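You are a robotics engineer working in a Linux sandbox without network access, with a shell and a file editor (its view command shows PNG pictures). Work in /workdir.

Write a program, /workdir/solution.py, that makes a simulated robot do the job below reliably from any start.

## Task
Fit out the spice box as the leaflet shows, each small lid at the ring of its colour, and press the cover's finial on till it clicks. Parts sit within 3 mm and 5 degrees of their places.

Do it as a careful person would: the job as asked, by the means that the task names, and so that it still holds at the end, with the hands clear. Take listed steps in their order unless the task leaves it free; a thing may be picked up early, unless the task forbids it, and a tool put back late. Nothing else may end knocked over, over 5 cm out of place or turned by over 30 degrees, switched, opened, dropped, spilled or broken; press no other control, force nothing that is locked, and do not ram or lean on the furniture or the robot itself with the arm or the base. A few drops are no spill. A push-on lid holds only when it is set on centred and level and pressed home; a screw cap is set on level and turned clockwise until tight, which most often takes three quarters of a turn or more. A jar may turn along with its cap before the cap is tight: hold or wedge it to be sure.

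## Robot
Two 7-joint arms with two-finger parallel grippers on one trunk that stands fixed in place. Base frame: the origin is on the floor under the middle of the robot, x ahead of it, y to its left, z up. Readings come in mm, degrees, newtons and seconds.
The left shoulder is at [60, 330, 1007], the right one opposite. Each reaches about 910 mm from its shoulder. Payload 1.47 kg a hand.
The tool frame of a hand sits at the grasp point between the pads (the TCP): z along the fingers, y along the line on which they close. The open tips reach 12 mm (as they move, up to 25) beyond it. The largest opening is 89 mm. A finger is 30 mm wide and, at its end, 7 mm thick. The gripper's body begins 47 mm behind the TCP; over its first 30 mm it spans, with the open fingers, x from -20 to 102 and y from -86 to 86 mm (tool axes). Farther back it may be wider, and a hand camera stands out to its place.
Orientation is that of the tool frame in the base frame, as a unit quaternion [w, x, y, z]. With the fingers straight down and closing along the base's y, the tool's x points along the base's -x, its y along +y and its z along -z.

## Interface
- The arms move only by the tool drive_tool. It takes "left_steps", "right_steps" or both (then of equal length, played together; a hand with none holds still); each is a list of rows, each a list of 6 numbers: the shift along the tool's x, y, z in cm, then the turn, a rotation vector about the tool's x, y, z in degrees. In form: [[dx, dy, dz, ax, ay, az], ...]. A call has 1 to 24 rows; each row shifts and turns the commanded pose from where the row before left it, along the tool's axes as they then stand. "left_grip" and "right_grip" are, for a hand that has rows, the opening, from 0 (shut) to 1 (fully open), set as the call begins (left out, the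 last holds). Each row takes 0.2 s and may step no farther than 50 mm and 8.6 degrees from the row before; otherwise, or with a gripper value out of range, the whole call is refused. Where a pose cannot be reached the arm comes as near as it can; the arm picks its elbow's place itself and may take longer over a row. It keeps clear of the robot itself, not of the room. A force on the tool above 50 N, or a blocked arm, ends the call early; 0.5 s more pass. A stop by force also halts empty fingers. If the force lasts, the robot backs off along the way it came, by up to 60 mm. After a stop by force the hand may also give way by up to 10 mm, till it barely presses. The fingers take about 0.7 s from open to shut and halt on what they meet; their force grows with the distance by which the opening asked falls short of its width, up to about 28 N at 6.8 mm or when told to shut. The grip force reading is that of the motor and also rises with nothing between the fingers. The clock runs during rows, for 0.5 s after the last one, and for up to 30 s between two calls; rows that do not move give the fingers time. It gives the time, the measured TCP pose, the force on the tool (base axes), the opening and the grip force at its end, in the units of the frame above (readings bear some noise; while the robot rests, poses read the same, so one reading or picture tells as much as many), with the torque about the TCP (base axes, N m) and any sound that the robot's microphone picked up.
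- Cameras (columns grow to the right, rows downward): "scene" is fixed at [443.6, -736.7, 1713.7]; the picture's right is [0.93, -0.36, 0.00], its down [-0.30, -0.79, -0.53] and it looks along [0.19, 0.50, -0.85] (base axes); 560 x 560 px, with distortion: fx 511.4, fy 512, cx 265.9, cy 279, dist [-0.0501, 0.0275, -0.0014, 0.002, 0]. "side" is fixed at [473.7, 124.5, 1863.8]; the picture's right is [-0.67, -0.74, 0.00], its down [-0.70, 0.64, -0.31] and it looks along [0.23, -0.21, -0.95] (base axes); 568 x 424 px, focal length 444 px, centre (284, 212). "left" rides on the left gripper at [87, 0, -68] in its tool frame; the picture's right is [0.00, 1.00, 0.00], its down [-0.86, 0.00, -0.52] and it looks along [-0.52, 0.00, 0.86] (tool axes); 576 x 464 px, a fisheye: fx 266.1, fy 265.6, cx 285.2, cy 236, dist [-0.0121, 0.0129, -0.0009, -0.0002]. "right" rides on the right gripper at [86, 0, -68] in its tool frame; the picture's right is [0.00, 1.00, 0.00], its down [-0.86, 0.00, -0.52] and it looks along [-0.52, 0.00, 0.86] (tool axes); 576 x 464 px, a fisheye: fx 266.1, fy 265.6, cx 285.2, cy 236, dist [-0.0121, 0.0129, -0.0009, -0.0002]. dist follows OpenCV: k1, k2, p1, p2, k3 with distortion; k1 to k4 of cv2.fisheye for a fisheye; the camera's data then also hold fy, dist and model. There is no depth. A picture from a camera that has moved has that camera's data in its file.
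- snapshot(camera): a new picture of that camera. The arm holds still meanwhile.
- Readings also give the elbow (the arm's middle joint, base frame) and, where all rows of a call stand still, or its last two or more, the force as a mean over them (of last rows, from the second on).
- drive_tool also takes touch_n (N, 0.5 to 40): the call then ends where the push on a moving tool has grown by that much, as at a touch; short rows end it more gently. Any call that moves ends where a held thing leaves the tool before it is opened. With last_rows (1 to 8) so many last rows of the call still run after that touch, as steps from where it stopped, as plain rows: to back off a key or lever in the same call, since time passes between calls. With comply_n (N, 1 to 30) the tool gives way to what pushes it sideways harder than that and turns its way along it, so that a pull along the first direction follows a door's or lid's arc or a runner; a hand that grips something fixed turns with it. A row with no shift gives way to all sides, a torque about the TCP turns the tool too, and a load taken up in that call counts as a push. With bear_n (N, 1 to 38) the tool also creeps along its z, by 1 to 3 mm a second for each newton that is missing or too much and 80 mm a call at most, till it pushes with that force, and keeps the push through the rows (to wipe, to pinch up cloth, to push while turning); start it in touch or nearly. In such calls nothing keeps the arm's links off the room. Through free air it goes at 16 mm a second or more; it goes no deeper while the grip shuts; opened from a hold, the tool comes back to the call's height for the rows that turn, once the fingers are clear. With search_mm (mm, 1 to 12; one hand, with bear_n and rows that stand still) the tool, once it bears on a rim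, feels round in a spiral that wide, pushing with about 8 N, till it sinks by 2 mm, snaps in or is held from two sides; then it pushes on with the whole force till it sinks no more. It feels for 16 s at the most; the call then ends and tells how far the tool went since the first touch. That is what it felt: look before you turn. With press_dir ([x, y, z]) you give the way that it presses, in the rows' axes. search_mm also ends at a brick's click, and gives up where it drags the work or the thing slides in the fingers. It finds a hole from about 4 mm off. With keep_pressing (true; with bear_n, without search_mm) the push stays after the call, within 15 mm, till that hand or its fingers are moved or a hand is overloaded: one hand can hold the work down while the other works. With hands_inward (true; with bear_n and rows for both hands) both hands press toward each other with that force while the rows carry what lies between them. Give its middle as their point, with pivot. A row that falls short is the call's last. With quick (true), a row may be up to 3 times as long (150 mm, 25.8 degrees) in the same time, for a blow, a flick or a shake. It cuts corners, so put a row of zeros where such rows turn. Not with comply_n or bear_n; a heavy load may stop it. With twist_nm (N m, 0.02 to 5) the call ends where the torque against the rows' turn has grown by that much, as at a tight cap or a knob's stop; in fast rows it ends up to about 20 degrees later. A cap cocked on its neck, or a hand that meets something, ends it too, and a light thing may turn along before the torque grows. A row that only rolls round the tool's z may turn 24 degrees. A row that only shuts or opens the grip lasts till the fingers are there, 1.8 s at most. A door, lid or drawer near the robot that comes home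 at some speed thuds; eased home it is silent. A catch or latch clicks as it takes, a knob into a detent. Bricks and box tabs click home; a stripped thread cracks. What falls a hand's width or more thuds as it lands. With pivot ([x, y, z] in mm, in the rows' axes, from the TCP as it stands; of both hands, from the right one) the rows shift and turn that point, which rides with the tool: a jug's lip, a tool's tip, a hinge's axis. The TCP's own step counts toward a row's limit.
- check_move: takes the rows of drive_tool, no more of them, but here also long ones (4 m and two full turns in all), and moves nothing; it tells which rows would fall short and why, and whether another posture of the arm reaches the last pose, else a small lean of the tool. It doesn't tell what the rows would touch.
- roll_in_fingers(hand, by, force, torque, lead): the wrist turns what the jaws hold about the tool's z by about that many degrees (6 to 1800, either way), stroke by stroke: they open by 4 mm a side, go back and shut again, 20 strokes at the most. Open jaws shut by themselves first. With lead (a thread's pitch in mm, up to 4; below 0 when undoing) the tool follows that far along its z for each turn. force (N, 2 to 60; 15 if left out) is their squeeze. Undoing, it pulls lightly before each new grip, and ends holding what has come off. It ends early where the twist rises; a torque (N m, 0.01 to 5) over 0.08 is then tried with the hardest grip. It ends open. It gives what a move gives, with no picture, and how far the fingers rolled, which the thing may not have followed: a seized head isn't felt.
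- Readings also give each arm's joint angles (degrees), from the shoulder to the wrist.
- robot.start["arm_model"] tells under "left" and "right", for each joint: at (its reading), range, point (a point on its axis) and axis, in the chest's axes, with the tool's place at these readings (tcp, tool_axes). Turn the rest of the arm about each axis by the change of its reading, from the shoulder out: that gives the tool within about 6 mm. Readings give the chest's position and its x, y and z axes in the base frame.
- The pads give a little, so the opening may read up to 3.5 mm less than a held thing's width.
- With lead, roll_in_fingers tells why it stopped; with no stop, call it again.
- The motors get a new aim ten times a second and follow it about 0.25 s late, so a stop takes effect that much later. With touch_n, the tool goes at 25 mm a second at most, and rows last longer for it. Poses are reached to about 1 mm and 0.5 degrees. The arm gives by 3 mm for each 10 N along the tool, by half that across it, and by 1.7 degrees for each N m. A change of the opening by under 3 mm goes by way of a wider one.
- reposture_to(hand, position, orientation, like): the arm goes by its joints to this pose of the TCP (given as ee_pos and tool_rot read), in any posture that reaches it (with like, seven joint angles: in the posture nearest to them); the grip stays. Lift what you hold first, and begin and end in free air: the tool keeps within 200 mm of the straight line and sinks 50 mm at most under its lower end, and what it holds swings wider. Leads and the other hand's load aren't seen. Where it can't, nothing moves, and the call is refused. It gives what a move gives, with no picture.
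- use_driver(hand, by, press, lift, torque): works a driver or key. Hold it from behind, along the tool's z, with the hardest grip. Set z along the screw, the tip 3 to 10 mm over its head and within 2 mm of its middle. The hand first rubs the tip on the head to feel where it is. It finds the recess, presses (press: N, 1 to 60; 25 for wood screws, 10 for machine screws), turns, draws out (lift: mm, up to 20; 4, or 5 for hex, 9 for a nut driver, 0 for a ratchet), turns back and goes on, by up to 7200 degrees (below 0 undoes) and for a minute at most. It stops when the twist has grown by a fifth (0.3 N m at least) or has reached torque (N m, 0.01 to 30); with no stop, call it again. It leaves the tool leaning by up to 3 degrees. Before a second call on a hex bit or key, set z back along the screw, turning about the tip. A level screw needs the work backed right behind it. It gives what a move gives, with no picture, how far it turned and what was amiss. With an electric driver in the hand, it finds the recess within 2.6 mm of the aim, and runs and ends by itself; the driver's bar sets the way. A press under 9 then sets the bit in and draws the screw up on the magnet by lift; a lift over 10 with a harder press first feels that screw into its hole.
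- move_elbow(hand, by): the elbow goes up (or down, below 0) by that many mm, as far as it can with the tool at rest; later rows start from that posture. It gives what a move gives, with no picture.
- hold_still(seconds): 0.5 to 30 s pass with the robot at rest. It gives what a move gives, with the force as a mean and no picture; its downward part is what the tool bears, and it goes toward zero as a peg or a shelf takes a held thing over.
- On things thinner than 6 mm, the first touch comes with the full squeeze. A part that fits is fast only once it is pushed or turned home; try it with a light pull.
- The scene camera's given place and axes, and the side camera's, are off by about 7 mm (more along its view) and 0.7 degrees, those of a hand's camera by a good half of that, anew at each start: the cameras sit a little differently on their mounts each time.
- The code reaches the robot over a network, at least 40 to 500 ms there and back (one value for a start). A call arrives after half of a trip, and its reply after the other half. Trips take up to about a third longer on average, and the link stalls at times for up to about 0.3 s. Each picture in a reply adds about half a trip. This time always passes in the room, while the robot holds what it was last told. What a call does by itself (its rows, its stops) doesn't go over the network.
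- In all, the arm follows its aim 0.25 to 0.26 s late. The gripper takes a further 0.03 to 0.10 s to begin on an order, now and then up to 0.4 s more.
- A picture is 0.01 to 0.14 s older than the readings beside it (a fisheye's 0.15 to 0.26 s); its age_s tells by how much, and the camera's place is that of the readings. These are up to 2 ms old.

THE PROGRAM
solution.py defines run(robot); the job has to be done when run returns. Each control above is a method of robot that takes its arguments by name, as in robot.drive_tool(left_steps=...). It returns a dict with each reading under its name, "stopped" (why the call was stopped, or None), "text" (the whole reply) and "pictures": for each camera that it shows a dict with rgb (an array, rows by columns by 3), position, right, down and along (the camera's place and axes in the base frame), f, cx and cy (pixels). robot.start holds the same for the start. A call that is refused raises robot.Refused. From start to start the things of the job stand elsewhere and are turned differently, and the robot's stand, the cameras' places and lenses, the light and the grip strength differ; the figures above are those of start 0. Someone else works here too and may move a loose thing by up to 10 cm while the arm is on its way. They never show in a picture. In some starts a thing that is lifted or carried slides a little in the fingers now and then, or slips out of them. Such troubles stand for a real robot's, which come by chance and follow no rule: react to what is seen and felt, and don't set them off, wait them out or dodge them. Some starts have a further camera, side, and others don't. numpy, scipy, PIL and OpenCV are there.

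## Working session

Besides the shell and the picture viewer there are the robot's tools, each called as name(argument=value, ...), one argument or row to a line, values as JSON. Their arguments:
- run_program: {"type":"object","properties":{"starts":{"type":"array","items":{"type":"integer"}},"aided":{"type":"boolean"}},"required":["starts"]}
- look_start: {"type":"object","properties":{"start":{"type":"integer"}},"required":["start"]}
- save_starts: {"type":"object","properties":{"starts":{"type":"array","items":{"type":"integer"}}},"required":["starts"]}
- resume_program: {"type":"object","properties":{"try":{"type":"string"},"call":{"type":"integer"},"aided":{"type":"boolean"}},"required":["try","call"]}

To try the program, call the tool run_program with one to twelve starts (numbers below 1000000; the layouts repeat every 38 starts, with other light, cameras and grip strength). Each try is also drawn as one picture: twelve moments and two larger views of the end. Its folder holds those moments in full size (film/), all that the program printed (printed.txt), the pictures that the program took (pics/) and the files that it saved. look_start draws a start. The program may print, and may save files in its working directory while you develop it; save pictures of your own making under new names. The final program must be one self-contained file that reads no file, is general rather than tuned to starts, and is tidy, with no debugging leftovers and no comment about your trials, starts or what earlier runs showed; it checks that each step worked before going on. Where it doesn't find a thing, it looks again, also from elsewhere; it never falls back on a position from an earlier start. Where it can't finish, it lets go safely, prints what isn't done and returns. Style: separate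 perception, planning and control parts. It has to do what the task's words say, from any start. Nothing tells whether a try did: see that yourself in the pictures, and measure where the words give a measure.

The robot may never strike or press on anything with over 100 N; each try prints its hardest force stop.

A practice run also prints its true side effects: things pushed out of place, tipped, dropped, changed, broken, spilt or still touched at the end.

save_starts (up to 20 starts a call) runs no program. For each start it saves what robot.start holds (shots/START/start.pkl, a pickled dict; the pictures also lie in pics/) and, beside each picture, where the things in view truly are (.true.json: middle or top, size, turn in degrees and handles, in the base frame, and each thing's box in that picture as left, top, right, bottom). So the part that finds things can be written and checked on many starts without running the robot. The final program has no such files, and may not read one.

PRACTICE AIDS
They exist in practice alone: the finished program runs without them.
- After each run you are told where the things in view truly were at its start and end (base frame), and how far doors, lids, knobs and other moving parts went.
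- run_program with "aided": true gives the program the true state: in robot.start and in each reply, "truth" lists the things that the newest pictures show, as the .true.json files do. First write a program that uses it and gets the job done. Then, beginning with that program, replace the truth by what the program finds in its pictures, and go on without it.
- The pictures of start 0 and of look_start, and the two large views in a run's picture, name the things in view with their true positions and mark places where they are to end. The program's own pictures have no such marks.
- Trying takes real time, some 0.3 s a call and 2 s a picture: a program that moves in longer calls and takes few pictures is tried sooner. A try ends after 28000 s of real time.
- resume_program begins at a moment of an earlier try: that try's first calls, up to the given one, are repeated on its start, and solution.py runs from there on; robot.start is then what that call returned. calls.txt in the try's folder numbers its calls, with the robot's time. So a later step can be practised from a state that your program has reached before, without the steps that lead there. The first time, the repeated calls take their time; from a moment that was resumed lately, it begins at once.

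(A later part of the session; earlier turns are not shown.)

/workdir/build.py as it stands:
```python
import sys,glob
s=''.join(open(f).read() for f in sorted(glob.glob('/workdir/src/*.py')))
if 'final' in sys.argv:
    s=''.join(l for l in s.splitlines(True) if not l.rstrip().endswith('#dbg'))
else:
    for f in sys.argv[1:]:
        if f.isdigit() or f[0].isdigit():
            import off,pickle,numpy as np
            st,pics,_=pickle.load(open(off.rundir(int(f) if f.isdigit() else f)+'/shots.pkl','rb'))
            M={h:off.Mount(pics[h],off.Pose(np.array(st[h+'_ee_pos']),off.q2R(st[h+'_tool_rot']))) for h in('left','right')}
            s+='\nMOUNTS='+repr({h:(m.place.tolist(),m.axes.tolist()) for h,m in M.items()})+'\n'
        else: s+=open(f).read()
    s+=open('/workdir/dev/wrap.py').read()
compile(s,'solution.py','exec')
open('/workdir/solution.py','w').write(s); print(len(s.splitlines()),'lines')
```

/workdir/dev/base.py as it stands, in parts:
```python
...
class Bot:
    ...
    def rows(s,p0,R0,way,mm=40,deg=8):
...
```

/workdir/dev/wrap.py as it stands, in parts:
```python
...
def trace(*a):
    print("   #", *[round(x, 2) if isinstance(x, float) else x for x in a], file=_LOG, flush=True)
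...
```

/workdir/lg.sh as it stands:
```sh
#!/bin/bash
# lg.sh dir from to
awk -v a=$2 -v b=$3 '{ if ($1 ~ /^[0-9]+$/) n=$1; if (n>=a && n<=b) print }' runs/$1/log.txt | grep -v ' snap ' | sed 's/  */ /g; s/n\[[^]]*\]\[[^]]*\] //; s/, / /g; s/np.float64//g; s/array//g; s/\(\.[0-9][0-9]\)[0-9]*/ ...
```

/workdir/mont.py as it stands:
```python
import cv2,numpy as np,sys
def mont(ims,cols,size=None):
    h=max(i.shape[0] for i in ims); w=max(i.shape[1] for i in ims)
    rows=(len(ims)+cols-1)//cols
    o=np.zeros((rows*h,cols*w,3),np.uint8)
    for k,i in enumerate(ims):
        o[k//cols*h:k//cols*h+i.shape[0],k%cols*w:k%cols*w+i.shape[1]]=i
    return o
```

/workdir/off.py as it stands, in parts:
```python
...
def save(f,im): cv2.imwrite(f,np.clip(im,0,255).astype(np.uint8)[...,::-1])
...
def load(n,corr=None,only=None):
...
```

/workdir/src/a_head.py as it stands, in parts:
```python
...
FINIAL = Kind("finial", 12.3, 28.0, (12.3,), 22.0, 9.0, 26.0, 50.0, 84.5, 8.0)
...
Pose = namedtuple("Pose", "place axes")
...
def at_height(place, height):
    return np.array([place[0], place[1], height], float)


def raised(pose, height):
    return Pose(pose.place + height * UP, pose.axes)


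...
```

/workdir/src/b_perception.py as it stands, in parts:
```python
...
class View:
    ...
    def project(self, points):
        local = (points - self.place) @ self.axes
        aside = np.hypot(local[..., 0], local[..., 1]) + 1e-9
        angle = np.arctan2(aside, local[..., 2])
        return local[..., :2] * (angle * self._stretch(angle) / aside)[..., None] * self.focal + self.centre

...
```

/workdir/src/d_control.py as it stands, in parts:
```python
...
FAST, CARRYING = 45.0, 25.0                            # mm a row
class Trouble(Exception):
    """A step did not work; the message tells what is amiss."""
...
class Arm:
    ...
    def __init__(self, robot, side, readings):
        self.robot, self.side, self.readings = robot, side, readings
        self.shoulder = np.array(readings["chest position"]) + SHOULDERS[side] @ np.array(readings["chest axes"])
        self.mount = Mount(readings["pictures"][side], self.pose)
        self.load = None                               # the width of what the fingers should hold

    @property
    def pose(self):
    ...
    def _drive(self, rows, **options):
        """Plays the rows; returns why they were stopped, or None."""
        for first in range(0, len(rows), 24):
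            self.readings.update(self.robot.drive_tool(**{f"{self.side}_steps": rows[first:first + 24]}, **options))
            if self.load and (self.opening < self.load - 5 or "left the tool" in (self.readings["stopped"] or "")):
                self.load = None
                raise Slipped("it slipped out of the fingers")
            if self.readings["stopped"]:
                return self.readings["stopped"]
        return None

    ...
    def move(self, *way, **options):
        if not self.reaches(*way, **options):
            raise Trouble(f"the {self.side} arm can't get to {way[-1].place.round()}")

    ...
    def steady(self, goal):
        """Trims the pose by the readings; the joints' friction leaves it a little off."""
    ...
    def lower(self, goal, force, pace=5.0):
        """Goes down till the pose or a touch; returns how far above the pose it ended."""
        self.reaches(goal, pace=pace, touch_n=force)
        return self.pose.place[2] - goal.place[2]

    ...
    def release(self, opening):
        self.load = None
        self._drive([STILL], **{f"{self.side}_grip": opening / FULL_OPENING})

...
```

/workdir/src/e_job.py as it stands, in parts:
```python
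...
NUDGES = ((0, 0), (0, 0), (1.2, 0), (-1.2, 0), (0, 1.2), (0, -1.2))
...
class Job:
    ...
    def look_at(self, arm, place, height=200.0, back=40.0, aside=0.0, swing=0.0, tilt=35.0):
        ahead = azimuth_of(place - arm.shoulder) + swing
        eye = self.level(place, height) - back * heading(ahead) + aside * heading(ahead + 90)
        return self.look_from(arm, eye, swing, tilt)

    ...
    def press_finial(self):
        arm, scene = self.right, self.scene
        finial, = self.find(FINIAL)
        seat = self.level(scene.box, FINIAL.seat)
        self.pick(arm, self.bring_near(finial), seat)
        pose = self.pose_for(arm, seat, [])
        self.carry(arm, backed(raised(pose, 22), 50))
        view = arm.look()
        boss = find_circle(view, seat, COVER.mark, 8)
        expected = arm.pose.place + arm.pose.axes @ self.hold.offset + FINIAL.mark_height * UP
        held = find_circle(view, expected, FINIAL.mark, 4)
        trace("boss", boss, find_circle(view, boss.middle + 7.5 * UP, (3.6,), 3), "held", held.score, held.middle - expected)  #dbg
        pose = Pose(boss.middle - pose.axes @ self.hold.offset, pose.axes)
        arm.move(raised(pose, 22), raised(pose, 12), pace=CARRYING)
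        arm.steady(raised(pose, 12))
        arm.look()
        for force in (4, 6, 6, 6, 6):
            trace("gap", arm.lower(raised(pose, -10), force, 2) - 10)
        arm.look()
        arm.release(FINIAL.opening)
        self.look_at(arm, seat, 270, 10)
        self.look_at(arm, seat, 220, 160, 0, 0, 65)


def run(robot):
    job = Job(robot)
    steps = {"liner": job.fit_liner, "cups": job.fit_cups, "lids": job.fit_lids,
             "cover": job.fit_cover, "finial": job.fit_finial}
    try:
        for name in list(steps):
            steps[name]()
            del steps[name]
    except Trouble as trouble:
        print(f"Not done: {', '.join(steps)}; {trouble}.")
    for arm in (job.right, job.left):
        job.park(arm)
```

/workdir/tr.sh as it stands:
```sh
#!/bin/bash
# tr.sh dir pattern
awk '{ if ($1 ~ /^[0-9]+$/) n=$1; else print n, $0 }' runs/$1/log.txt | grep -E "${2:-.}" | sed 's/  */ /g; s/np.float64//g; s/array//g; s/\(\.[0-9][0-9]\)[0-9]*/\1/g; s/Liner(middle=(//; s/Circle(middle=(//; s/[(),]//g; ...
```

```bash
cd /workdir && python3 - <<'EOF'
s=open('src/d_control.py').read()
s=s.replace('''            self.readings.update(self.robot.drive_tool(**{f"{self.side}_steps": rows[first:first + 24]}, **options))
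''','''            reply = self.robot.drive_tool(**{f"{self.side}_steps": rows[first:first + 24]}, **options)
            self.readings.update(reply)
            self.heard += str(reply.get("heard") or "")
''')
s=s.replace('''should hold
''','''should hold
        self.heard = ""                                # the sounds during its moves
''')
open('src/d_control.py','w').write(s)
s=open('src/e_job.py').read()
a=s.index('        arm.move(raised(pose, 22), raised(pose, 12)'); b=s.index('\n\ndef run(')
s=s[:a]+'''        arm.move(raised(pose, 22), raised(pose, 13), pace=CARRYING)
        arm.heard, start = "", 13.0
        for nudge, force in zip(NUDGES, (12, 16, 16, 16, 16, 20)):
            goal = Pose(pose.place + at_height(nudge, 0), pose.axes)
            arm.steady(raised(goal, start))
            gap = arm.lower(raised(goal, -14), force, 3) - 14
            trace("finial gap", gap, arm.heard)  #dbg
            if "snap" in arm.heard or "click" in arm.heard:
                arm.lower(raised(arm.pose, 0), 40) if False else None  #dbg
                arm.release(FINIAL.opening)
                self.look_at(arm, seat, 270, 10)  #dbg
                self.look_at(arm, seat, 220, 160, 0, 0, 65)  #dbg
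                return
            start = max(gap, 0.0) + 3.0
        raise Trouble("the finial does not click")
'''+s[b:]
s=s.replace("                arm.lower(raised(arm.pose, 0), 40) if False else None  #dbg\n","")
s=s.replace('''        pose = Pose(boss.middle - pose.axes''','''        if boss.score < 0.55:
            raise Trouble("the cover's pin is not where it was")
        pose = Pose(boss.middle - pose.axes''')
open('src/e_job.py','w').write(s)
EOF
python3 build.py
```

```text
1277 lines
```

run_program(
  starts=[1,2,3,4,5,28],
  aided=true,
)

```text
start 1: the program ran to its end; ended at 586 s after 363 calls; force stops 0; side effects: none; picture: runs/019_start1/film.png
truly, at the start (base frame, mm): spice box middle [770.0, -150.0, 755.0], turned -90.0 degrees; wooden liner middle [845.0, 168.0, 748.0], turned -77.0 degrees; spice cup middle [600.0, 281.0, 758.0], turned -93.0 degrees; white cup lid middle [658.0, -382.0, 753.0], turned -87.0 degrees; spice cup middle [590.0, 199.0, 758.0], turned -107.0 degrees; red cup lid middle [577.0, -466.0, 753.0], turned -78.0 degrees; spice cup middle [595.0, 91.0, 758.0], turned -78.0 degrees; orange cup lid middle [702.0, -580.0, 753.0], turned -74.0 degrees; spice cup middle [587.0, -54.0, 758.0], turned -115.0 degrees; yellow cup lid middle [571.0, -325.0, 753.0], turned -87.0 degrees; spice cup middle [688.0, 294.0, 758.0], turned -89.0 degrees; green cup lid middle [650.0, -469.0, 753.0], turned -91.0 degrees; spice cup middle [683.0, 182.0, 758.0], turned -100.0 degrees; blue cup lid middle [626.0, -572.0, 753.0], turned -91.0 degrees; spice cup middle [670.0, 80.0, 758.0], turned -94.0 degrees; purple cup lid middle [589.0, -395.0, 753.0], turned -88.0 degrees
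truly, at the end (base frame, mm): spice box middle [770.0, -150.0, 755.0], turned -90.0 degrees; wooden liner middle [768.0, -149.0, 752.0], turned -89.0 degrees; spice cup middle [700.0, -150.0, 762.0], turned -126.0 degrees; white cup lid middle [769.0, -150.0, 787.0], turned -68.0 degrees; spice cup middle [726.0, -97.0, 762.0], turned -132.0 degrees; red cup lid middle [830.0, -119.0, 787.0], turned -47.0 degrees; spice cup middle [786.0, -215.0, 762.0], turned -108.0 degrees; orange cup lid middle [783.0, -82.0, 787.0], turned -34.0 degrees; spice cup middle [831.0, -177.0, 762.0], turned -100.0 degrees; yellow cup lid middle [726.0, -97.0, 787.0], turned -69.0 degrees; spice cup middle [728.0, -204.0, 762.0], turned -125.0 degrees; green cup lid middle [701.0, -151.0, 787.0], turned -62.0 degrees; spice cup middle [768.0, -150.0, 762.0], turned -127.0 degrees; blue cup lid middle [728.0, -203.0, 787.0], turned -58.0 degrees; spice cup middle [783.0, -82.0, 762.0], turned -118.0 degrees; purple cup lid middle [786.0, -215.0, 787.0], turned -71.0 degrees
real 771 cpu 48 clock 586.4 calls 363

start 2: the program ran to its end; ended at 737 s after 356 calls; force stops 0; side effects: none; picture: runs/019_start2/film.png
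truly, at the start (base frame, mm): spice box middle [777.0, -150.0, 755.0], turned -91.0 degrees; wooden liner middle [805.0, 124.0, 748.0], turned -65.0 degrees; spice cup middle [640.0, 306.0, 758.0], turned -103.0 degrees; white cup lid middle [653.0, -375.0, 753.0], turned -101.0 degrees; spice cup middle [568.0, 172.0, 758.0], turned -98.0 degrees; red cup lid middle [585.0, -459.0, 753.0], turned -89.0 degrees; spice cup middle [586.0, 85.0, 758.0], turned -69.0 degrees; orange cup lid middle [728.0, -582.0, 753.0], turned -66.0 degrees; spice cup middle [582.0, -17.0, 758.0], turned -105.0 degrees; yellow cup lid middle [562.0, -320.0, 753.0], turned -85.0 degrees; spice cup middle [729.0, 291.0, 758.0], turned -62.0 degrees; green cup lid middle [674.0, -448.0, 753.0], turned -98.0 degrees; spice cup middle [652.0, 193.0, 758.0], turned -100.0 degrees; blue cup lid middle [640.0, -548.0, 753.0], turned -58.0 degrees; spice cup middle [662.0, 78.0, 758.0], turned -90.0 degrees; purple cup lid middle [577.0, -385.0, 753.0], turned -89.0 degrees
truly, at the end (base frame, mm): spice box middle [777.0, -150.0, 755.0], turned -91.0 degrees; wooden liner middle [776.0, -150.0, 752.0], turned -90.0 degrees; spice cup middle [709.0, -151.0, 762.0], turned -145.0 degrees; white cup lid middle [777.0, -150.0, 787.0], turned -83.0 degrees; spice cup middle [735.0, -96.0, 762.0], turned -125.0 degrees; red cup lid middle [839.0, -120.0, 787.0], turned -60.0 degrees; spice cup middle [792.0, -216.0, 762.0], turned -97.0 degrees; orange cup lid middle [793.0, -84.0, 787.0], turned -26.0 degrees; spice cup middle [839.0, -180.0, 762.0], turned -95.0 degrees; yellow cup lid middle [736.0, -96.0, 787.0], turned -67.0 degrees; spice cup middle [734.0, -204.0, 762.0], turned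 -98.0 degrees; green cup lid middle [709.0, -151.0, 787.0], turned -72.0 degrees; spice cup middle [776.0, -150.0, 762.0], turned -129.0 degrees; blue cup lid middle [734.0, -204.0, 787.0], turned -27.0 degrees; spice cup middle [792.0, -83.0, 762.0], turned -116.0 degrees; purple cup lid middle [792.0, -216.0, 787.0], turned -74.0 degrees
real 918 cpu 47 clock 736.5 calls 356

start 3: the program ran to its end; ended at 785 s after 466 calls; force stops 0; side effects: none; picture: runs/019_start3/film.png
truly, at the start (base frame, mm): spice box middle [770.0, -150.0, 755.0], turned -90.0 degrees; wooden liner middle [832.0, 108.0, 748.0], turned -73.0 degrees; spice cup middle [661.0, 304.0, 758.0], turned -98.0 degrees; white cup lid middle [682.0, -364.0, 753.0], turned -84.0 degrees; spice cup middle [570.0, 192.0, 758.0], turned -89.0 degrees; red cup lid middle [579.0, -463.0, 753.0], turned -103.0 degrees; spice cup middle [565.0, 81.0, 758.0], turned -100.0 degrees; orange cup lid middle [664.0, -585.0, 753.0], turned -117.0 degrees; spice cup middle [578.0, -33.0, 758.0], turned -109.0 degrees; yellow cup lid middle [575.0, -320.0, 753.0], turned -69.0 degrees; spice cup middle [584.0, 262.0, 758.0], turned -94.0 degrees; green cup lid middle [661.0, -482.0, 753.0], turned -83.0 degrees; spice cup middle [657.0, 194.0, 758.0], turned -101.0 degrees; blue cup lid middle [575.0, -583.0, 753.0], turned -74.0 degrees; spice cup middle [637.0, 69.0, 758.0], turned -107.0 degrees; purple cup lid middle [586.0, -390.0, 753.0], turned -90.0 degrees
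truly, at the end (base frame, mm): spice box middle [770.0, -150.0, 755.0], turned -90.0 degrees; wooden liner middle [770.0, -150.0, 752.0], turned -90.0 degrees; spice cup middle [729.0, -203.0, 762.0], turned -135.0 degrees; white cup lid middle [682.0, -364.0, 753.0], turned -84.0 degrees; spice cup middle [771.0, -150.0, 762.0], turned -117.0 degrees; red cup lid middle [579.0, -463.0, 753.0], turned -103.0 degrees; spice cup middle [785.0, -83.0, 762.0], turned -131.0 degrees; orange cup lid middle [664.0, -585.0, 753.0], turned -117.0 degrees; spice cup middle [833.0, -179.0, 762.0], turned -103.0 degrees; yellow cup lid middle [575.0, -320.0, 753.0], turned -69.0 degrees; spice cup middle [728.0, -98.0, 762.0], turned -126.0 degrees; green cup lid middle [661.0, -482.0, 753.0], turned -83.0 degrees; spice cup middle [786.0, -216.0, 762.0], turned -135.0 degrees; blue cup lid middle [575.0, -583.0, 753.0], turned -74.0 degrees; spice cup middle [590.0, -96.0, 763.0], turned -157.0 degrees; purple cup lid middle [586.0, -390.0, 753.0], turned -90.0 degrees
Not done: cups, lids, cover, finial; the cup is not to be seen.
real 1171 cpu 169 clock 785.1 calls 466

start 4: the program ran to its end; ended at 644 s after 396 calls; force stops 0; side effects: none; picture: runs/019_start4/film.png
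truly, at the start (base frame, mm): spice box middle [792.0, -149.0, 755.0], turned -92.0 degrees; wooden liner middle [887.0, 147.0, 748.0], turned -38.0 degrees; spice cup middle [664.0, 313.0, 758.0], turned -68.0 degrees; white cup lid middle [660.0, -382.0, 753.0], turned -89.0 degrees; spice cup middle [578.0, 196.0, 758.0], turned -89.0 degrees; red cup lid middle [564.0, -455.0, 753.0], turned -84.0 degrees; spice cup middle [585.0, 128.0, 758.0], turned -78.0 degrees; orange cup lid middle [666.0, -541.0, 753.0], turned -86.0 degrees; spice cup middle [588.0, -93.0, 758.0], turned -62.0 degrees; yellow cup lid middle [581.0, -314.0, 753.0], turned -99.0 degrees; spice cup middle [657.0, 228.0, 758.0], turned -100.0 degrees; green cup lid middle [646.0, -456.0, 753.0], turned -85.0 degrees; spice cup middle [664.0, 163.0, 758.0], turned -91.0 degrees; blue cup lid middle [593.0, -545.0, 753.0], turned -112.0 degrees; spice cup middle [567.0, 35.0, 758.0], turned -106.0 degrees; purple cup lid middle [592.0, -383.0, 753.0], turned -90.0 degrees
truly, at the end (base frame, mm): spice box middle [792.0, -149.0, 755.0], turned -92.0 degrees; wooden liner middle [792.0, -149.0, 752.0], turned -93.0 degrees; spice cup middle [725.0, -146.0, 762.0], turned -104.0 degrees; spice cup middle [748.0, -200.0, 762.0], turned -119.0 degrees; red cup lid middle [856.0, -122.0, 787.0], turned -59.0 degrees; spice cup middle [805.0, -217.0, 762.0], turned -112.0 degrees; orange cup lid middle [810.0, -83.0, 787.0], turned -45.0 degrees; spice cup middle [856.0, -122.0, 762.0], turned -70.0 degrees; spice cup middle [753.0, -94.0, 762.0], turned -127.0 degrees; green cup lid middle [725.0, -145.0, 787.0], turned -58.0 degrees; spice cup middle [792.0, -149.0, 762.0], turned -115.0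 degrees; blue cup lid middle [749.0, -200.0, 787.0], turned -80.0 degrees; spice cup middle [810.0, -84.0, 762.0], turned -128.0 degrees; purple cup lid middle [805.0, -216.0, 787.0], turned -7.0 degrees; spice cup middle [852.0, -181.0, 762.0], turned -46.0 degrees; black cup lid middle [852.0, -181.0, 787.0], turned -88.0 degrees
real 889 cpu 62 clock 644.4 calls 396

start 5: the program ran to its end; ended at 793 s after 509 calls; force stops 0; side effects: none; picture: runs/019_start5/film.png
truly, at the start (base frame, mm): spice box middle [770.0, -153.0, 755.0], turned -91.0 degrees; wooden liner middle [805.0, 124.0, 748.0], turned -65.0 degrees; spice cup middle [567.0, 237.0, 758.0], turned -75.0 degrees; white cup lid middle [669.0, -369.0, 753.0], turned -99.0 degrees; spice cup middle [588.0, 162.0, 758.0], turned -104.0 degrees; red cup lid middle [583.0, -466.0, 753.0], turned -58.0 degrees; spice cup middle [585.0, 86.0, 758.0], turned -95.0 degrees; orange cup lid middle [710.0, -589.0, 753.0], turned -84.0 degrees; spice cup middle [588.0, 15.0, 758.0], turned -100.0 degrees; yellow cup lid middle [591.0, -252.0, 753.0], turned -56.0 degrees; spice cup middle [644.0, 246.0, 758.0], turned -70.0 degrees; green cup lid middle [666.0, -486.0, 753.0], turned -105.0 degrees; spice cup middle [662.0, 158.0, 758.0], turned -90.0 degrees; blue cup lid middle [637.0, -569.0, 753.0], turned -77.0 degrees; spice cup middle [657.0, 73.0, 758.0], turned -86.0 degrees; purple cup lid middle [577.0, -353.0, 753.0], turned -70.0 degrees
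truly, at the end (base frame, mm): spice box middle [770.0, -153.0, 755.0], turned -91.0 degrees; wooden liner middle [770.0, -152.0, 752.0], turned -90.0 degrees; spice cup middle [701.0, -151.0, 762.0], turned -107.0 degrees; white cup lid middle [669.0, -369.0, 753.0], turned -99.0 degrees; spice cup middle [728.0, -99.0, 762.0], turned -127.0 degrees; red cup lid middle [832.0, -121.0, 787.0], turned -28.0 degrees; spice cup middle [784.0, -217.0, 762.0], turned -125.0 degrees; orange cup lid middle [786.0, -84.0, 787.0], turned -44.0 degrees; spice cup middle [832.0, -181.0, 762.0], turned -91.0 degrees; yellow cup lid middle [591.0, -252.0, 753.0], turned -56.0 degrees; spice cup middle [727.0, -204.0, 762.0], turned -104.0 degrees; green cup lid middle [666.0, -486.0, 753.0], turned -105.0 degrees; spice cup middle [770.0, -151.0, 762.0], turned -112.0 degrees; blue cup lid middle [637.0, -569.0, 753.0], turned -77.0 degrees; spice cup middle [786.0, -85.0, 762.0], turned -112.0 degrees; purple cup lid middle [577.0, -353.0, 753.0], turned -70.0 degrees
Not done: lids, cover, finial; the lid is not to be seen.
real 1249 cpu 153 clock 793.4 calls 509

start 28: the program ran to its end; ended at 864 s after 530 calls; force stops 0; side effects: none; picture: runs/019_start28/film.png
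truly, at the start (base frame, mm): spice box middle [819.0, -154.0, 755.0], turned -92.0 degrees; wooden liner middle [835.0, 146.0, 748.0], turned -62.0 degrees; spice cup middle [596.0, 306.0, 758.0], turned -92.0 degrees; white cup lid middle [651.0, -393.0, 753.0], turned -96.0 degrees; spice cup middle [591.0, 162.0, 758.0], turned -77.0 degrees; red cup lid middle [574.0, -483.0, 753.0], turned -101.0 degrees; spice cup middle [562.0, 92.0, 758.0], turned -86.0 degrees; orange cup lid middle [652.0, -583.0, 753.0], turned -80.0 degrees; spice cup middle [618.0, -110.0, 758.0], turned -118.0 degrees; yellow cup lid middle [567.0, -269.0, 753.0], turned -95.0 degrees; spice cup middle [648.0, 239.0, 758.0], turned -84.0 degrees; green cup lid middle [652.0, -469.0, 753.0], turned -90.0 degrees; spice cup middle [663.0, 156.0, 758.0], turned -90.0 degrees; blue cup lid middle [576.0, -599.0, 753.0], turned -82.0 degrees; spice cup middle [582.0, -20.0, 758.0], turned -107.0 degrees; purple cup lid middle [576.0, -363.0, 753.0], turned -91.0 degrees
truly, at the end (base frame, mm): spice box middle [819.0, -153.0, 755.0], turned -92.0 degrees; wooden liner middle [817.0, -153.0, 752.0], turned -92.0 degrees; spice cup middle [778.0, -98.0, 762.0], turned -125.0 degrees; white cup lid middle [651.0, -393.0, 753.0], turned -96.0 degrees; spice cup middle [831.0, -219.0, 762.0], turned -113.0 degrees; red cup lid middle [574.0, -483.0, 753.0], turned -101.0 degrees; spice cup middle [835.0, -86.0, 762.0], turned -117.0 degrees; orange cup lid middle [652.0, -583.0, 753.0], turned -80.0 degrees; spice cup middle [667.0, -102.0, 763.0], turned -82.0 degrees; yellow cup lid middle [567.0, -269.0, 753.0], turned -95.0 degrees; spice cup middle [818.0, -153.0, 762.0], turned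 -113.0 degrees; green cup lid middle [652.0, -469.0, 753.0], turned -90.0 degrees; spice cup middle [878.0, -184.0, 762.0], turned -118.0 degrees; blue cup lid middle [576.0, -599.0, 753.0], turned -82.0 degrees; spice cup middle [880.0, -125.0, 762.0], turned -128.0 degrees; purple cup lid middle [576.0, -363.0, 753.0], turned -91.0 degrees
Not done: cups, lids, cover, finial; the cup is not to be seen.
real 1327 cpu 188 clock 864.0 calls 530
```

```bash
cd /workdir; for s in 1 2 3 4 5 28; do echo "== $s"; ./tr.sh 019_start$s "TROUBLE|finial gap|boss|liner gap|rim " 170 | awk '!/not to be seen/ || c++<1'; grep -o "^[0-9]* .*heard.*" runs/019_start$s/log.txt | awk '{print $1, $(NF-1), $NF}' | tr '\n' ';'; echo; ./tr.sh 019_start$s "^[0-9]+ +(# )?gap" | awk '{printf "%s ", $3}'; echo; done
```

```text
== 1
36 liner gap -0.38 [0.13 -0.04 -0.21] [-0.35 0.07 0.28]
331 rim [769.23 -149.63 770.57] score=0.75 [769.07 -148.66 760.57] notch=1.25 score=0.87
346 boss 0.79 [0.47 0.12 62.5]
353 boss [769.3  -149.15 825.07] score=0.82 Circlemiddle=[769.36 -148.96 832.57] score=0.73 held 0.44 [0.66 -0.2 0.]
356 finial gap -0.9 snap
356 {'heard': 'snap'};
-0.41 0.2 0.2 9.09 0.49 0.8 9.79 -0.21 0.91 0.39 0.28 0.1 0.08 -0.29 0.1 -0.09 0.11 0.2 0.39 
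== 2
40 liner gap -0.3 [-0.4  -0.58 0.02] [-0.25 -0.18 0.2]
324 rim [776.44 -150.24 768.42] score=0.74 [776.91 -150.29 758.42] notch=-0.11 score=0.80
336 boss 0.84 [1.05 -0.66 62.5]
346 boss [777.81 -150.46 822.92] score=0.81 Circlemiddle=[778.01 -150.38 830.42] score=0.70 held 0.41 [0.39 -0.08 0.]
349 finial gap -0.61 snap
349 {'heard': 'snap'};
8.49 0.29 0.0 0.79 0.31 0.0 -0.01 -0.1 -0.66 -0.19 0.0 -0.29 -0.21 0.11 0.4 -0.3 0.07 0.18 
== 3
36 liner gap -0.03 [0.29 0.07 0.05] [-0.09 0.08 0.01]
110 TROUBLE fit_cup 1 it slipped out of the fingers 197.3
243 TROUBLE fit_cup 3 the cup is not to be seen 401.6

0.7 0.0 0.2 0.3 0.91 0.9 1.53 
== 4
39 liner gap -0.05 [0.05 0.21 0.06] [-0.16 0.1  0.04]
105 TROUBLE fit_cup 1 the cup is not where it was 184.6
287 TROUBLE fit_lid 5 it slipped out of the fingers 473.1
364 rim [792.42 -149.17 770.79] score=0.75 [792.77 -148.81 760.79] notch=-2.71 score=0.82
376 boss 0.87 [0.48 0.73 62.5]
383 boss [792.93 -148.46 825.29] score=0.78 Circlemiddle=[793.3  -148.45 832.79] score=0.63 held 0.35 [0.79 0.16 0.]
389 finial gap -0.7 snap
389 {'heard': 'snap'};
0.2 -0.01 0.1 1.1 0.1 10.39 0.29 -0.11 -1.53 0.0 0.08 0.3 0.21 1.18 -0.3 -0.19 0.5 -0.1 
== 5
39 liner gap -0.21 [-0.53 0.4  -0.02] [-0.23 0.02 0.35]
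221 TROUBLE fit_lid 0 the fingers missed the lid 340.4
280 TROUBLE fit_lid 1 the right arm can't get to [738. -101. 875.] 431.0
322 TROUBLE fit_lid 1 the lid is not to be seen 484.6

1.39 -0.29 0.6 1.81 1.49 0.61 -0.8 8.79 9.39 9.29 1.09 -0.2 0.11 -0.08 
== 28
33 TROUBLE seat_liner Poseplace=[835.44 146.54 755.42] axes=[[0.88 -0.47 0.]
51 TROUBLE seat_liner Poseplace=[835.44 146.54 755.42] axes=[[0.88 -0.47 0.]
77 liner gap 4.52 [-0.74 0.45 6.21] [-1.85 -2.61 -0.44]
121 TROUBLE fit_cup 0 it slipped out of the fingers 214.3
146 TROUBLE fit_cup 0 it slipped out of the fingers 252.7
295 TROUBLE fit_cup 4 the cup is not to be seen 473.9

-2.83 6.1 -0.4 -1.51 0.29 2.32 -1.7 
```

```bash
cd /workdir && ./lg.sh 019_start3 108 110 210|grep -v '#'; echo; ./lg.sh 019_start4 285 287 210|grep -v '#'; echo; ./lg.sh 019_start5 277 283 250; echo;  ./lg.sh 019_start28 30 52 190 | cut -c1-170; ./lg.sh 019_start28 119 121 210|grep -v '#';  ./lg.sh 019_start28 144 146 210|grep -v '#'
```

```text
108 192.8 r 5 {'touch_n': 4} [636.4 67.9 790.7] F [0.6 -1.0 -0.4] o 65.7 0.0 [ 32 43 1 104 -11 -5 10] 
109 194.3 r 1 {'grip': 0.0} [636.7 67.9 791.2] F [0.8 0.7 -0.1] o 45.5 23.7 [ 33 43 0 104 -11 -6 10] 
110 197.3 r 13 [720.0 -74.4 843.2] F [0.1 -1.6 -0.7] o 0.1 19.8 [ 33 38 -14 103 -6 2 19] row 12 (right hand): the held thing left the tool; the commanded pose is no 

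285 469.3 r 5 {'touch_n': 4} [589.2 -382.7 785.4] F [0.0 0.0 -0.9] o 40.0 0.0 [ -1 25 -6 143 -6 -26 7] 
286 470.5 r 1 {'grip': 0.0} [589.1 -382.7 785.4] F [0.4 0.4 -0.3] o 14.5 28.2 [ -1 25 -6 143 -6 -26 7] 
287 473.1 r 15 [660.2 -305.0 856.4] F [-0.1 1.8 -0.4] o 0.1 21.9 [ 5 20 -3 130 -6 -8 7] row 10 (right hand): the held thing left the tool; the commanded pose is no 

277 426.4 r 2 [780.8 -86.7 826.8] F [0.2 -0.3 -0.5] o 14.3 27.6 [ 8 49 12 85 -30 10 22] 
278 427.7 r 4 {'touch_n': 5} [782.2 -85.2 817.1] F [-2.4 0.5 3.5] o 14.3 27.4 [ 9 50 9 85 -31 7 23] 
 # gap -0.08 [ 1.19 1.4 -0.08]
279 429.1 r 1 {'grip': 0.24} [782.1 -85.1 817.0] F [0.9 -0.3 -0.9] o 21.2 0.1 [ 9 50 9 85 -31 7 23] 
280 431.0 r 7 {'grip': 0.24} [736.4 -102.9 869.0] F [-0.8 0.2 -0.7] o 21.2 0.1 [ 6 36 12 100 -30 8 23] 
 # TROUBLE fit_lid (1,) the right arm can't get to [ 738. -101. 875.] 431.0
281 431.8 l 1 [430.3 521.7 1016.1] F [-0.4 0.6 -0.4] o 88.8 0.0 [-34 -34 6 153 19 27 -23] 
282 432.8 r 2 [737.1 -101.2 890.9] F [-0.7 -0.2 0.2] o 21.2 0.1 [ 5 34 14 100 -29 10 21] 
283 435.5 r 11 {'grip': 1.0} [544.0 226.7 900.7] F [-0.6 -0.3 0.2] o 88.6 0.0 [ 29 40 24 90 -34 20 22] 

30 58.7 l 7 {'grip': 0.94} [791.2 166.5 788.8] F [0.5 -1.2 0.0] o 84.0 0.1 [ -4 55 16 94 -15 -16 -7] 
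31 60.5 l 6 {'touch_n': 4} [787.5 164.7 766.1] F [-0.2 -0.3 1.0] o 84.0 0.1 [ -4 58 16 93 -16 -18 -7] 
32 62.3 l 1 {'grip': 0.0} [788.9 164.7 771.2] F [1.3 -0.2 4.3] o 60.5 25.2 [ -3 58 16 94 -15 -18 -7] 
33 64.1 l 6 [786.9 163.6 815.0] F [0.5 -0.2 -1.1] o 59.8 24.7 [ -5 51 18 97 -15 -14 -6] 
 # TROUBLE seat_liner (Pose(place=([835.44 146.54 755.42]) axes=([[ 0.88 -0.47 0. ],
 [ 0.47 0.88 0. ],
 [ 0.  0.  1. ]])),) the left arm can't get to [789. 165. 821.] 64.1
34 65.3 l 3 [785.1 164.3 888.8] F [-0.2 0.1 -2.2] o 59.8 24.4 [ -8 42 22 100 -16 -7 -5] 
35 66.1 r 1 [469.8 -480.0 1019.9] F [0.2 0.2 0.3] o 88.8 0.0 [-16 -30 -5 151 2 24 -8] 
36 67.9 l 6 {'grip': 1.0} [707.0 183.8 895.7] F [-0.8 -0.9 -0.2] o 88.6 0.0 [ 5 25 7 112 -11 8 8] 
 # liner Liner(middle=([823.2  149.3  763.42]) notch=(24.0) score=0.79)
 # liner_pose 8 0.08 [825.83 147.81 754.27] 0.57
38 71.4 l 7 {'grip': 1.0} [745.2 166.9 828.7] F [-0.7 -0.6 -0.5] o 88.6 0.1 [ 9 39 4 102 -12 5 10] 
 # liner_pose 8 0.04 [825.6 147.64 755.14] 0.11
40 76.3 l 16 {'grip': 1.0} [720.7 -110.6 893.5] F [0.2 0.6 0.0] o 88.6 0.1 [ 27 50 10 71 -14 25 8] 
 # box Circle(middle=([ 820.56 -154.19 769.42]) score=0.49)
42 78.8 l 7 {'grip': 1.0} [767.8 -97.5 833.4] F [0.1 0.5 0.3] o 88.6 0.1 [ 18 67 22 53 -12 29 -17] 
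 # box Circle(middle=([ 818.31 -152.81 769.42]) score=0.54) -0.86
44 82.7 l 15 {'grip': 1.0} [756.9 164.6 895.1] F [-0.9 -0.1 0.1] o 88.6 0.1 [ 9 33 5 98 -8 13 6] 
 # liner Liner(middle=([824.44 147.54 763.42]) notch=(24.0) score=0.79)
 # liner_pose 8 0.06 [825.73 146.88 755.07] 0.42
46 86.2 l 6 {'grip': 1.0} [744.4 164.5 828.4] F [-0.2 0.4 -0.2] o 88.6 0.0 [ 10 39 3 102 -10 4 8] 
 # liner_pose 8 0.04 [825.17 147.55 755.27] 0.14
48 89.9 l 10 {'grip': 0.94} [779.9 172.6 789.0] F [0.5 -0.7 0.2] o 83.6 0.1 [-11 55 23 97 -20 -16 -10] 
49 91.7 l 6 {'touch_n': 4} [780.1 171.6 766.5] F [0.4 -0.8 -0.4] o 83.6 0.2 [-10 59 22 95 -21 -17 -11] 
50 93.4 l 1 {'grip': 0.0} [782.2 170.5 771.6] F [0.5 0.0 6.9] o 60.3 25.6 [-10 58 22 95 -20 -17 -11] 
51 95.2 l 6 [779.3 169.6 816.0] F [0.8 -0.4 -1.3] o 59.9 24.7 [-12 52 24 98 -20 -13 -9] 
 # TROUBLE seat_liner (Pose(place=([835.44 146.54 755.42]) axes=([[ 0.88 -0.47 0. ],
 [ 0.47 0.88 0. ],
 [ 0.  0.  1. ]])),) the left arm can't get to [782. 170. 822.] 95.2
52 96.4 l 3 [778.1 168.2 889.2] F [-0.3 -0.4 -1.4] o 59.9 25.1 [-16 43 30 101 -20 -6 -8] 
119 210.3 r 6 {'touch_n': 4} [617.2 -110.0 793.3] F [0.0 -0.9 -0.2] o 66.2 0.0 [ 41 35 -28 128 -32 -27 37] 
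120 212.0 r 1 {'grip': 0.0} [617.0 -110.1 793.2] F [0.1 -0.4 0.3] o 45.6 26.0 [ 41 35 -28 128 -32 -27 37] 
121 214.3 r 14 [711.7 -123.5 840.9] F [0.0 -1.5 0.0] o 0.3 18.3 [ 14 35 -2 108 -42 -7 38] row 9 (right hand): the held thing left the tool; the commanded pose is now 
144 248.9 r 5 {'touch_n': 4} [651.4 17.8 794.2] F [-0.2 0.4 -0.5] o 65.6 0.1 [ 32 42 -6 109 -21 -14 22] 
145 250.6 r 1 {'grip': 0.0} [651.3 17.4 794.3] F [0.5 0.4 1.0] o 45.6 26.3 [ 32 42 -6 109 -21 -14 22] 
146 252.7 r 15 [704.3 -34.7 842.3] F [0.3 -1.8 -0.3] o 0.0 21.0 [ 22 38 0 105 -22 -5 19] row 8 (right hand): the held thing left the tool; the commanded pose is now 
```

```bash
cd /workdir && cat > t8.py <<'EOF'
from off import *
ims=[]
for run,p,lo in (('019_start3',(590,-96,763),110),('019_start28',(667,-102,763),121)):
    V=load(run,only=range(lo,lo+22)); 
    for k,v in V.items():
        u=v.project(np.array(p,float))
        if np.linalg.norm(v.place-p)<330 and 50<u[0]<526 and 50<u[1]<414:
            x,y=u.astype(int); ims.append(cv2.resize(v.image[y-50:y+50,x-50:x+50].astype(np.uint8),None,fx=3.4,fy=3.4,interpolation=cv2.INTER_CUBIC)); print(run,k,v.place)
save('v/a.png',mont(ims,5))
EOF
python3 t8.py; for s in 1 2 3 4 5; do grep -B1 -A1 " l 1 {'grip': 0.0}" runs/019_start$s/log.txt | head -3 | cut -c1-130; done
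```

```text
019_start3 116 [ 561.09  101.38 1008.12]
019_start3 118 [ 562.57  -47.6  1009.42]
019_start3 120 [ 560.53 -198.29 1004.71]
019_start3 126 [ 732.16 -155.7   970.61]
019_start3 128 [551.43  70.46 939.67]
019_start28 129 [ 559.42  -49.22 1006.48]
019_start28 131 [ 554.7  -198.76 1010.09]
019_start28 137 [ 780.84 -155.99  969.94]
019_start28 142 [631.48  10.33 942.03]
28 58.2 l 6 {'touch_n': 4} [808.3, 196.2, 768.1] n[-0.1  0.1 -0.8][-0.1 -0.1  0.1] F [-0.3, -0.5, -0.1] o 84.0 0.0 [-30  75  52  7
29 59.9 l 1 {'grip': 0.0} [808.6, 196.1, 769.6] n[0.2 0.  0.7][-0.  -0.5 -0.2] F [0.0, 1.6, 1.9] o 61.3 27.4 [-30  75  52  78 -55 
30 61.8 l 6  [808.5, 195.3, 817.9] n[-0.3 -0.8 -1. ][-0.   0.1 -0.3] F [-0.5, 0.9, -1.2] o 61.3 27.7 [-32  70  56  80 -52  21 -12]
31 73.8 l 6 {'touch_n': 4} [763.1, 146.3, 768.4] n[ 0.8 -0.3  0.4][-0.  -0.3  0. ] F [0.6, 0.0, 0.6] o 83.9 0.0 [ -2  52  17  97  
32 75.9 l 1 {'grip': 0.0} [763.2, 145.8, 770.2] n[ 0.9 -0.8  2.2][-0.1 -0.4 -0.1] F [0.3, -0.7, 2.1] o 60.8 27.4 [ -2  52  18  97 
33 78.2 l 6  [763.1, 146.2, 818.9] n[ 0.4 -0.2  0.9][-0.1 -0.1 -0.1] F [-0.5, 0.7, -1.5] o 60.8 27.7 [ -3  46  19  99  -6  -4 -14]
28 56.3 l 6 {'touch_n': 4} [793.4, 134.5, 768.8] n[0.  0.2 0.3][ 0.3 -0.2 -0.1] F [0.0, -0.3, -0.1] o 83.9 0.0 [-20  68  41  80 -6
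29 58.0 l 1 {'grip': 0.0} [794.1, 134.7, 770.2] n[0.7 0.4 1.7][ 0.4 -0.3 -0.1] F [-1.9, 0.2, 2.4] o 60.8 23.5 [-20  68  41  80 -60
30 59.9 l 6  [792.4, 135.6, 818.0] n[-1.2  1.  -0.5][ 0.1  0.2 -0.1] F [0.4, 1.0, -1.6] o 60.8 23.7 [-24  64  47  83 -59  15   9] 
28 54.4 l 6 {'touch_n': 4} [839.8, 147.4, 767.9] n[-0.1  0.6  0.6][-0.2  0.   0.3] F [0.0, -0.7, 0.1] o 83.8 0.0 [  5  65  11  65 
29 56.1 l 1 {'grip': 0.0} [840.2, 146.9, 770.1] n[0.3 0.1 2.8][-0.1 -0.4  0.3] F [-0.1, 0.3, 3.5] o 60.7 28.1 [  6  65  11  65 -63
30 57.9 l 6  [839.6, 146.8, 816.5] n[-0.7  0.  -0.8][0.  0.3 0.4] F [-0.5, -0.3, -1.6] o 60.7 27.2 [  4  59  14  68 -59  20  58]  
31 57.4 l 5 {'touch_n': 4} [765.2, 146.0, 769.0] n[-0.6  0.7 -2.1][ 0.1  0.2 -0.1] F [-1.2, -0.6, -0.2] o 83.9 0.0 [ -9  56  20  9
32 59.8 l 1 {'grip': 0.0} [765.2, 145.2, 770.7] n[-0.6 -0.1 -0.4][-0.2  0.   0.4] F [-2.8, 0.2, 5.7] o 60.3 27.4 [ -8  56  20  90 
33 62.3 l 6  [765.7, 143.8, 821.5] n[-0.1 -1.3  0.4][-0.1  0.1  0.2] F [0.3, 0.7, -2.0] o 60.3 26.3 [-14  51  28  93 -56   3  26] 
```

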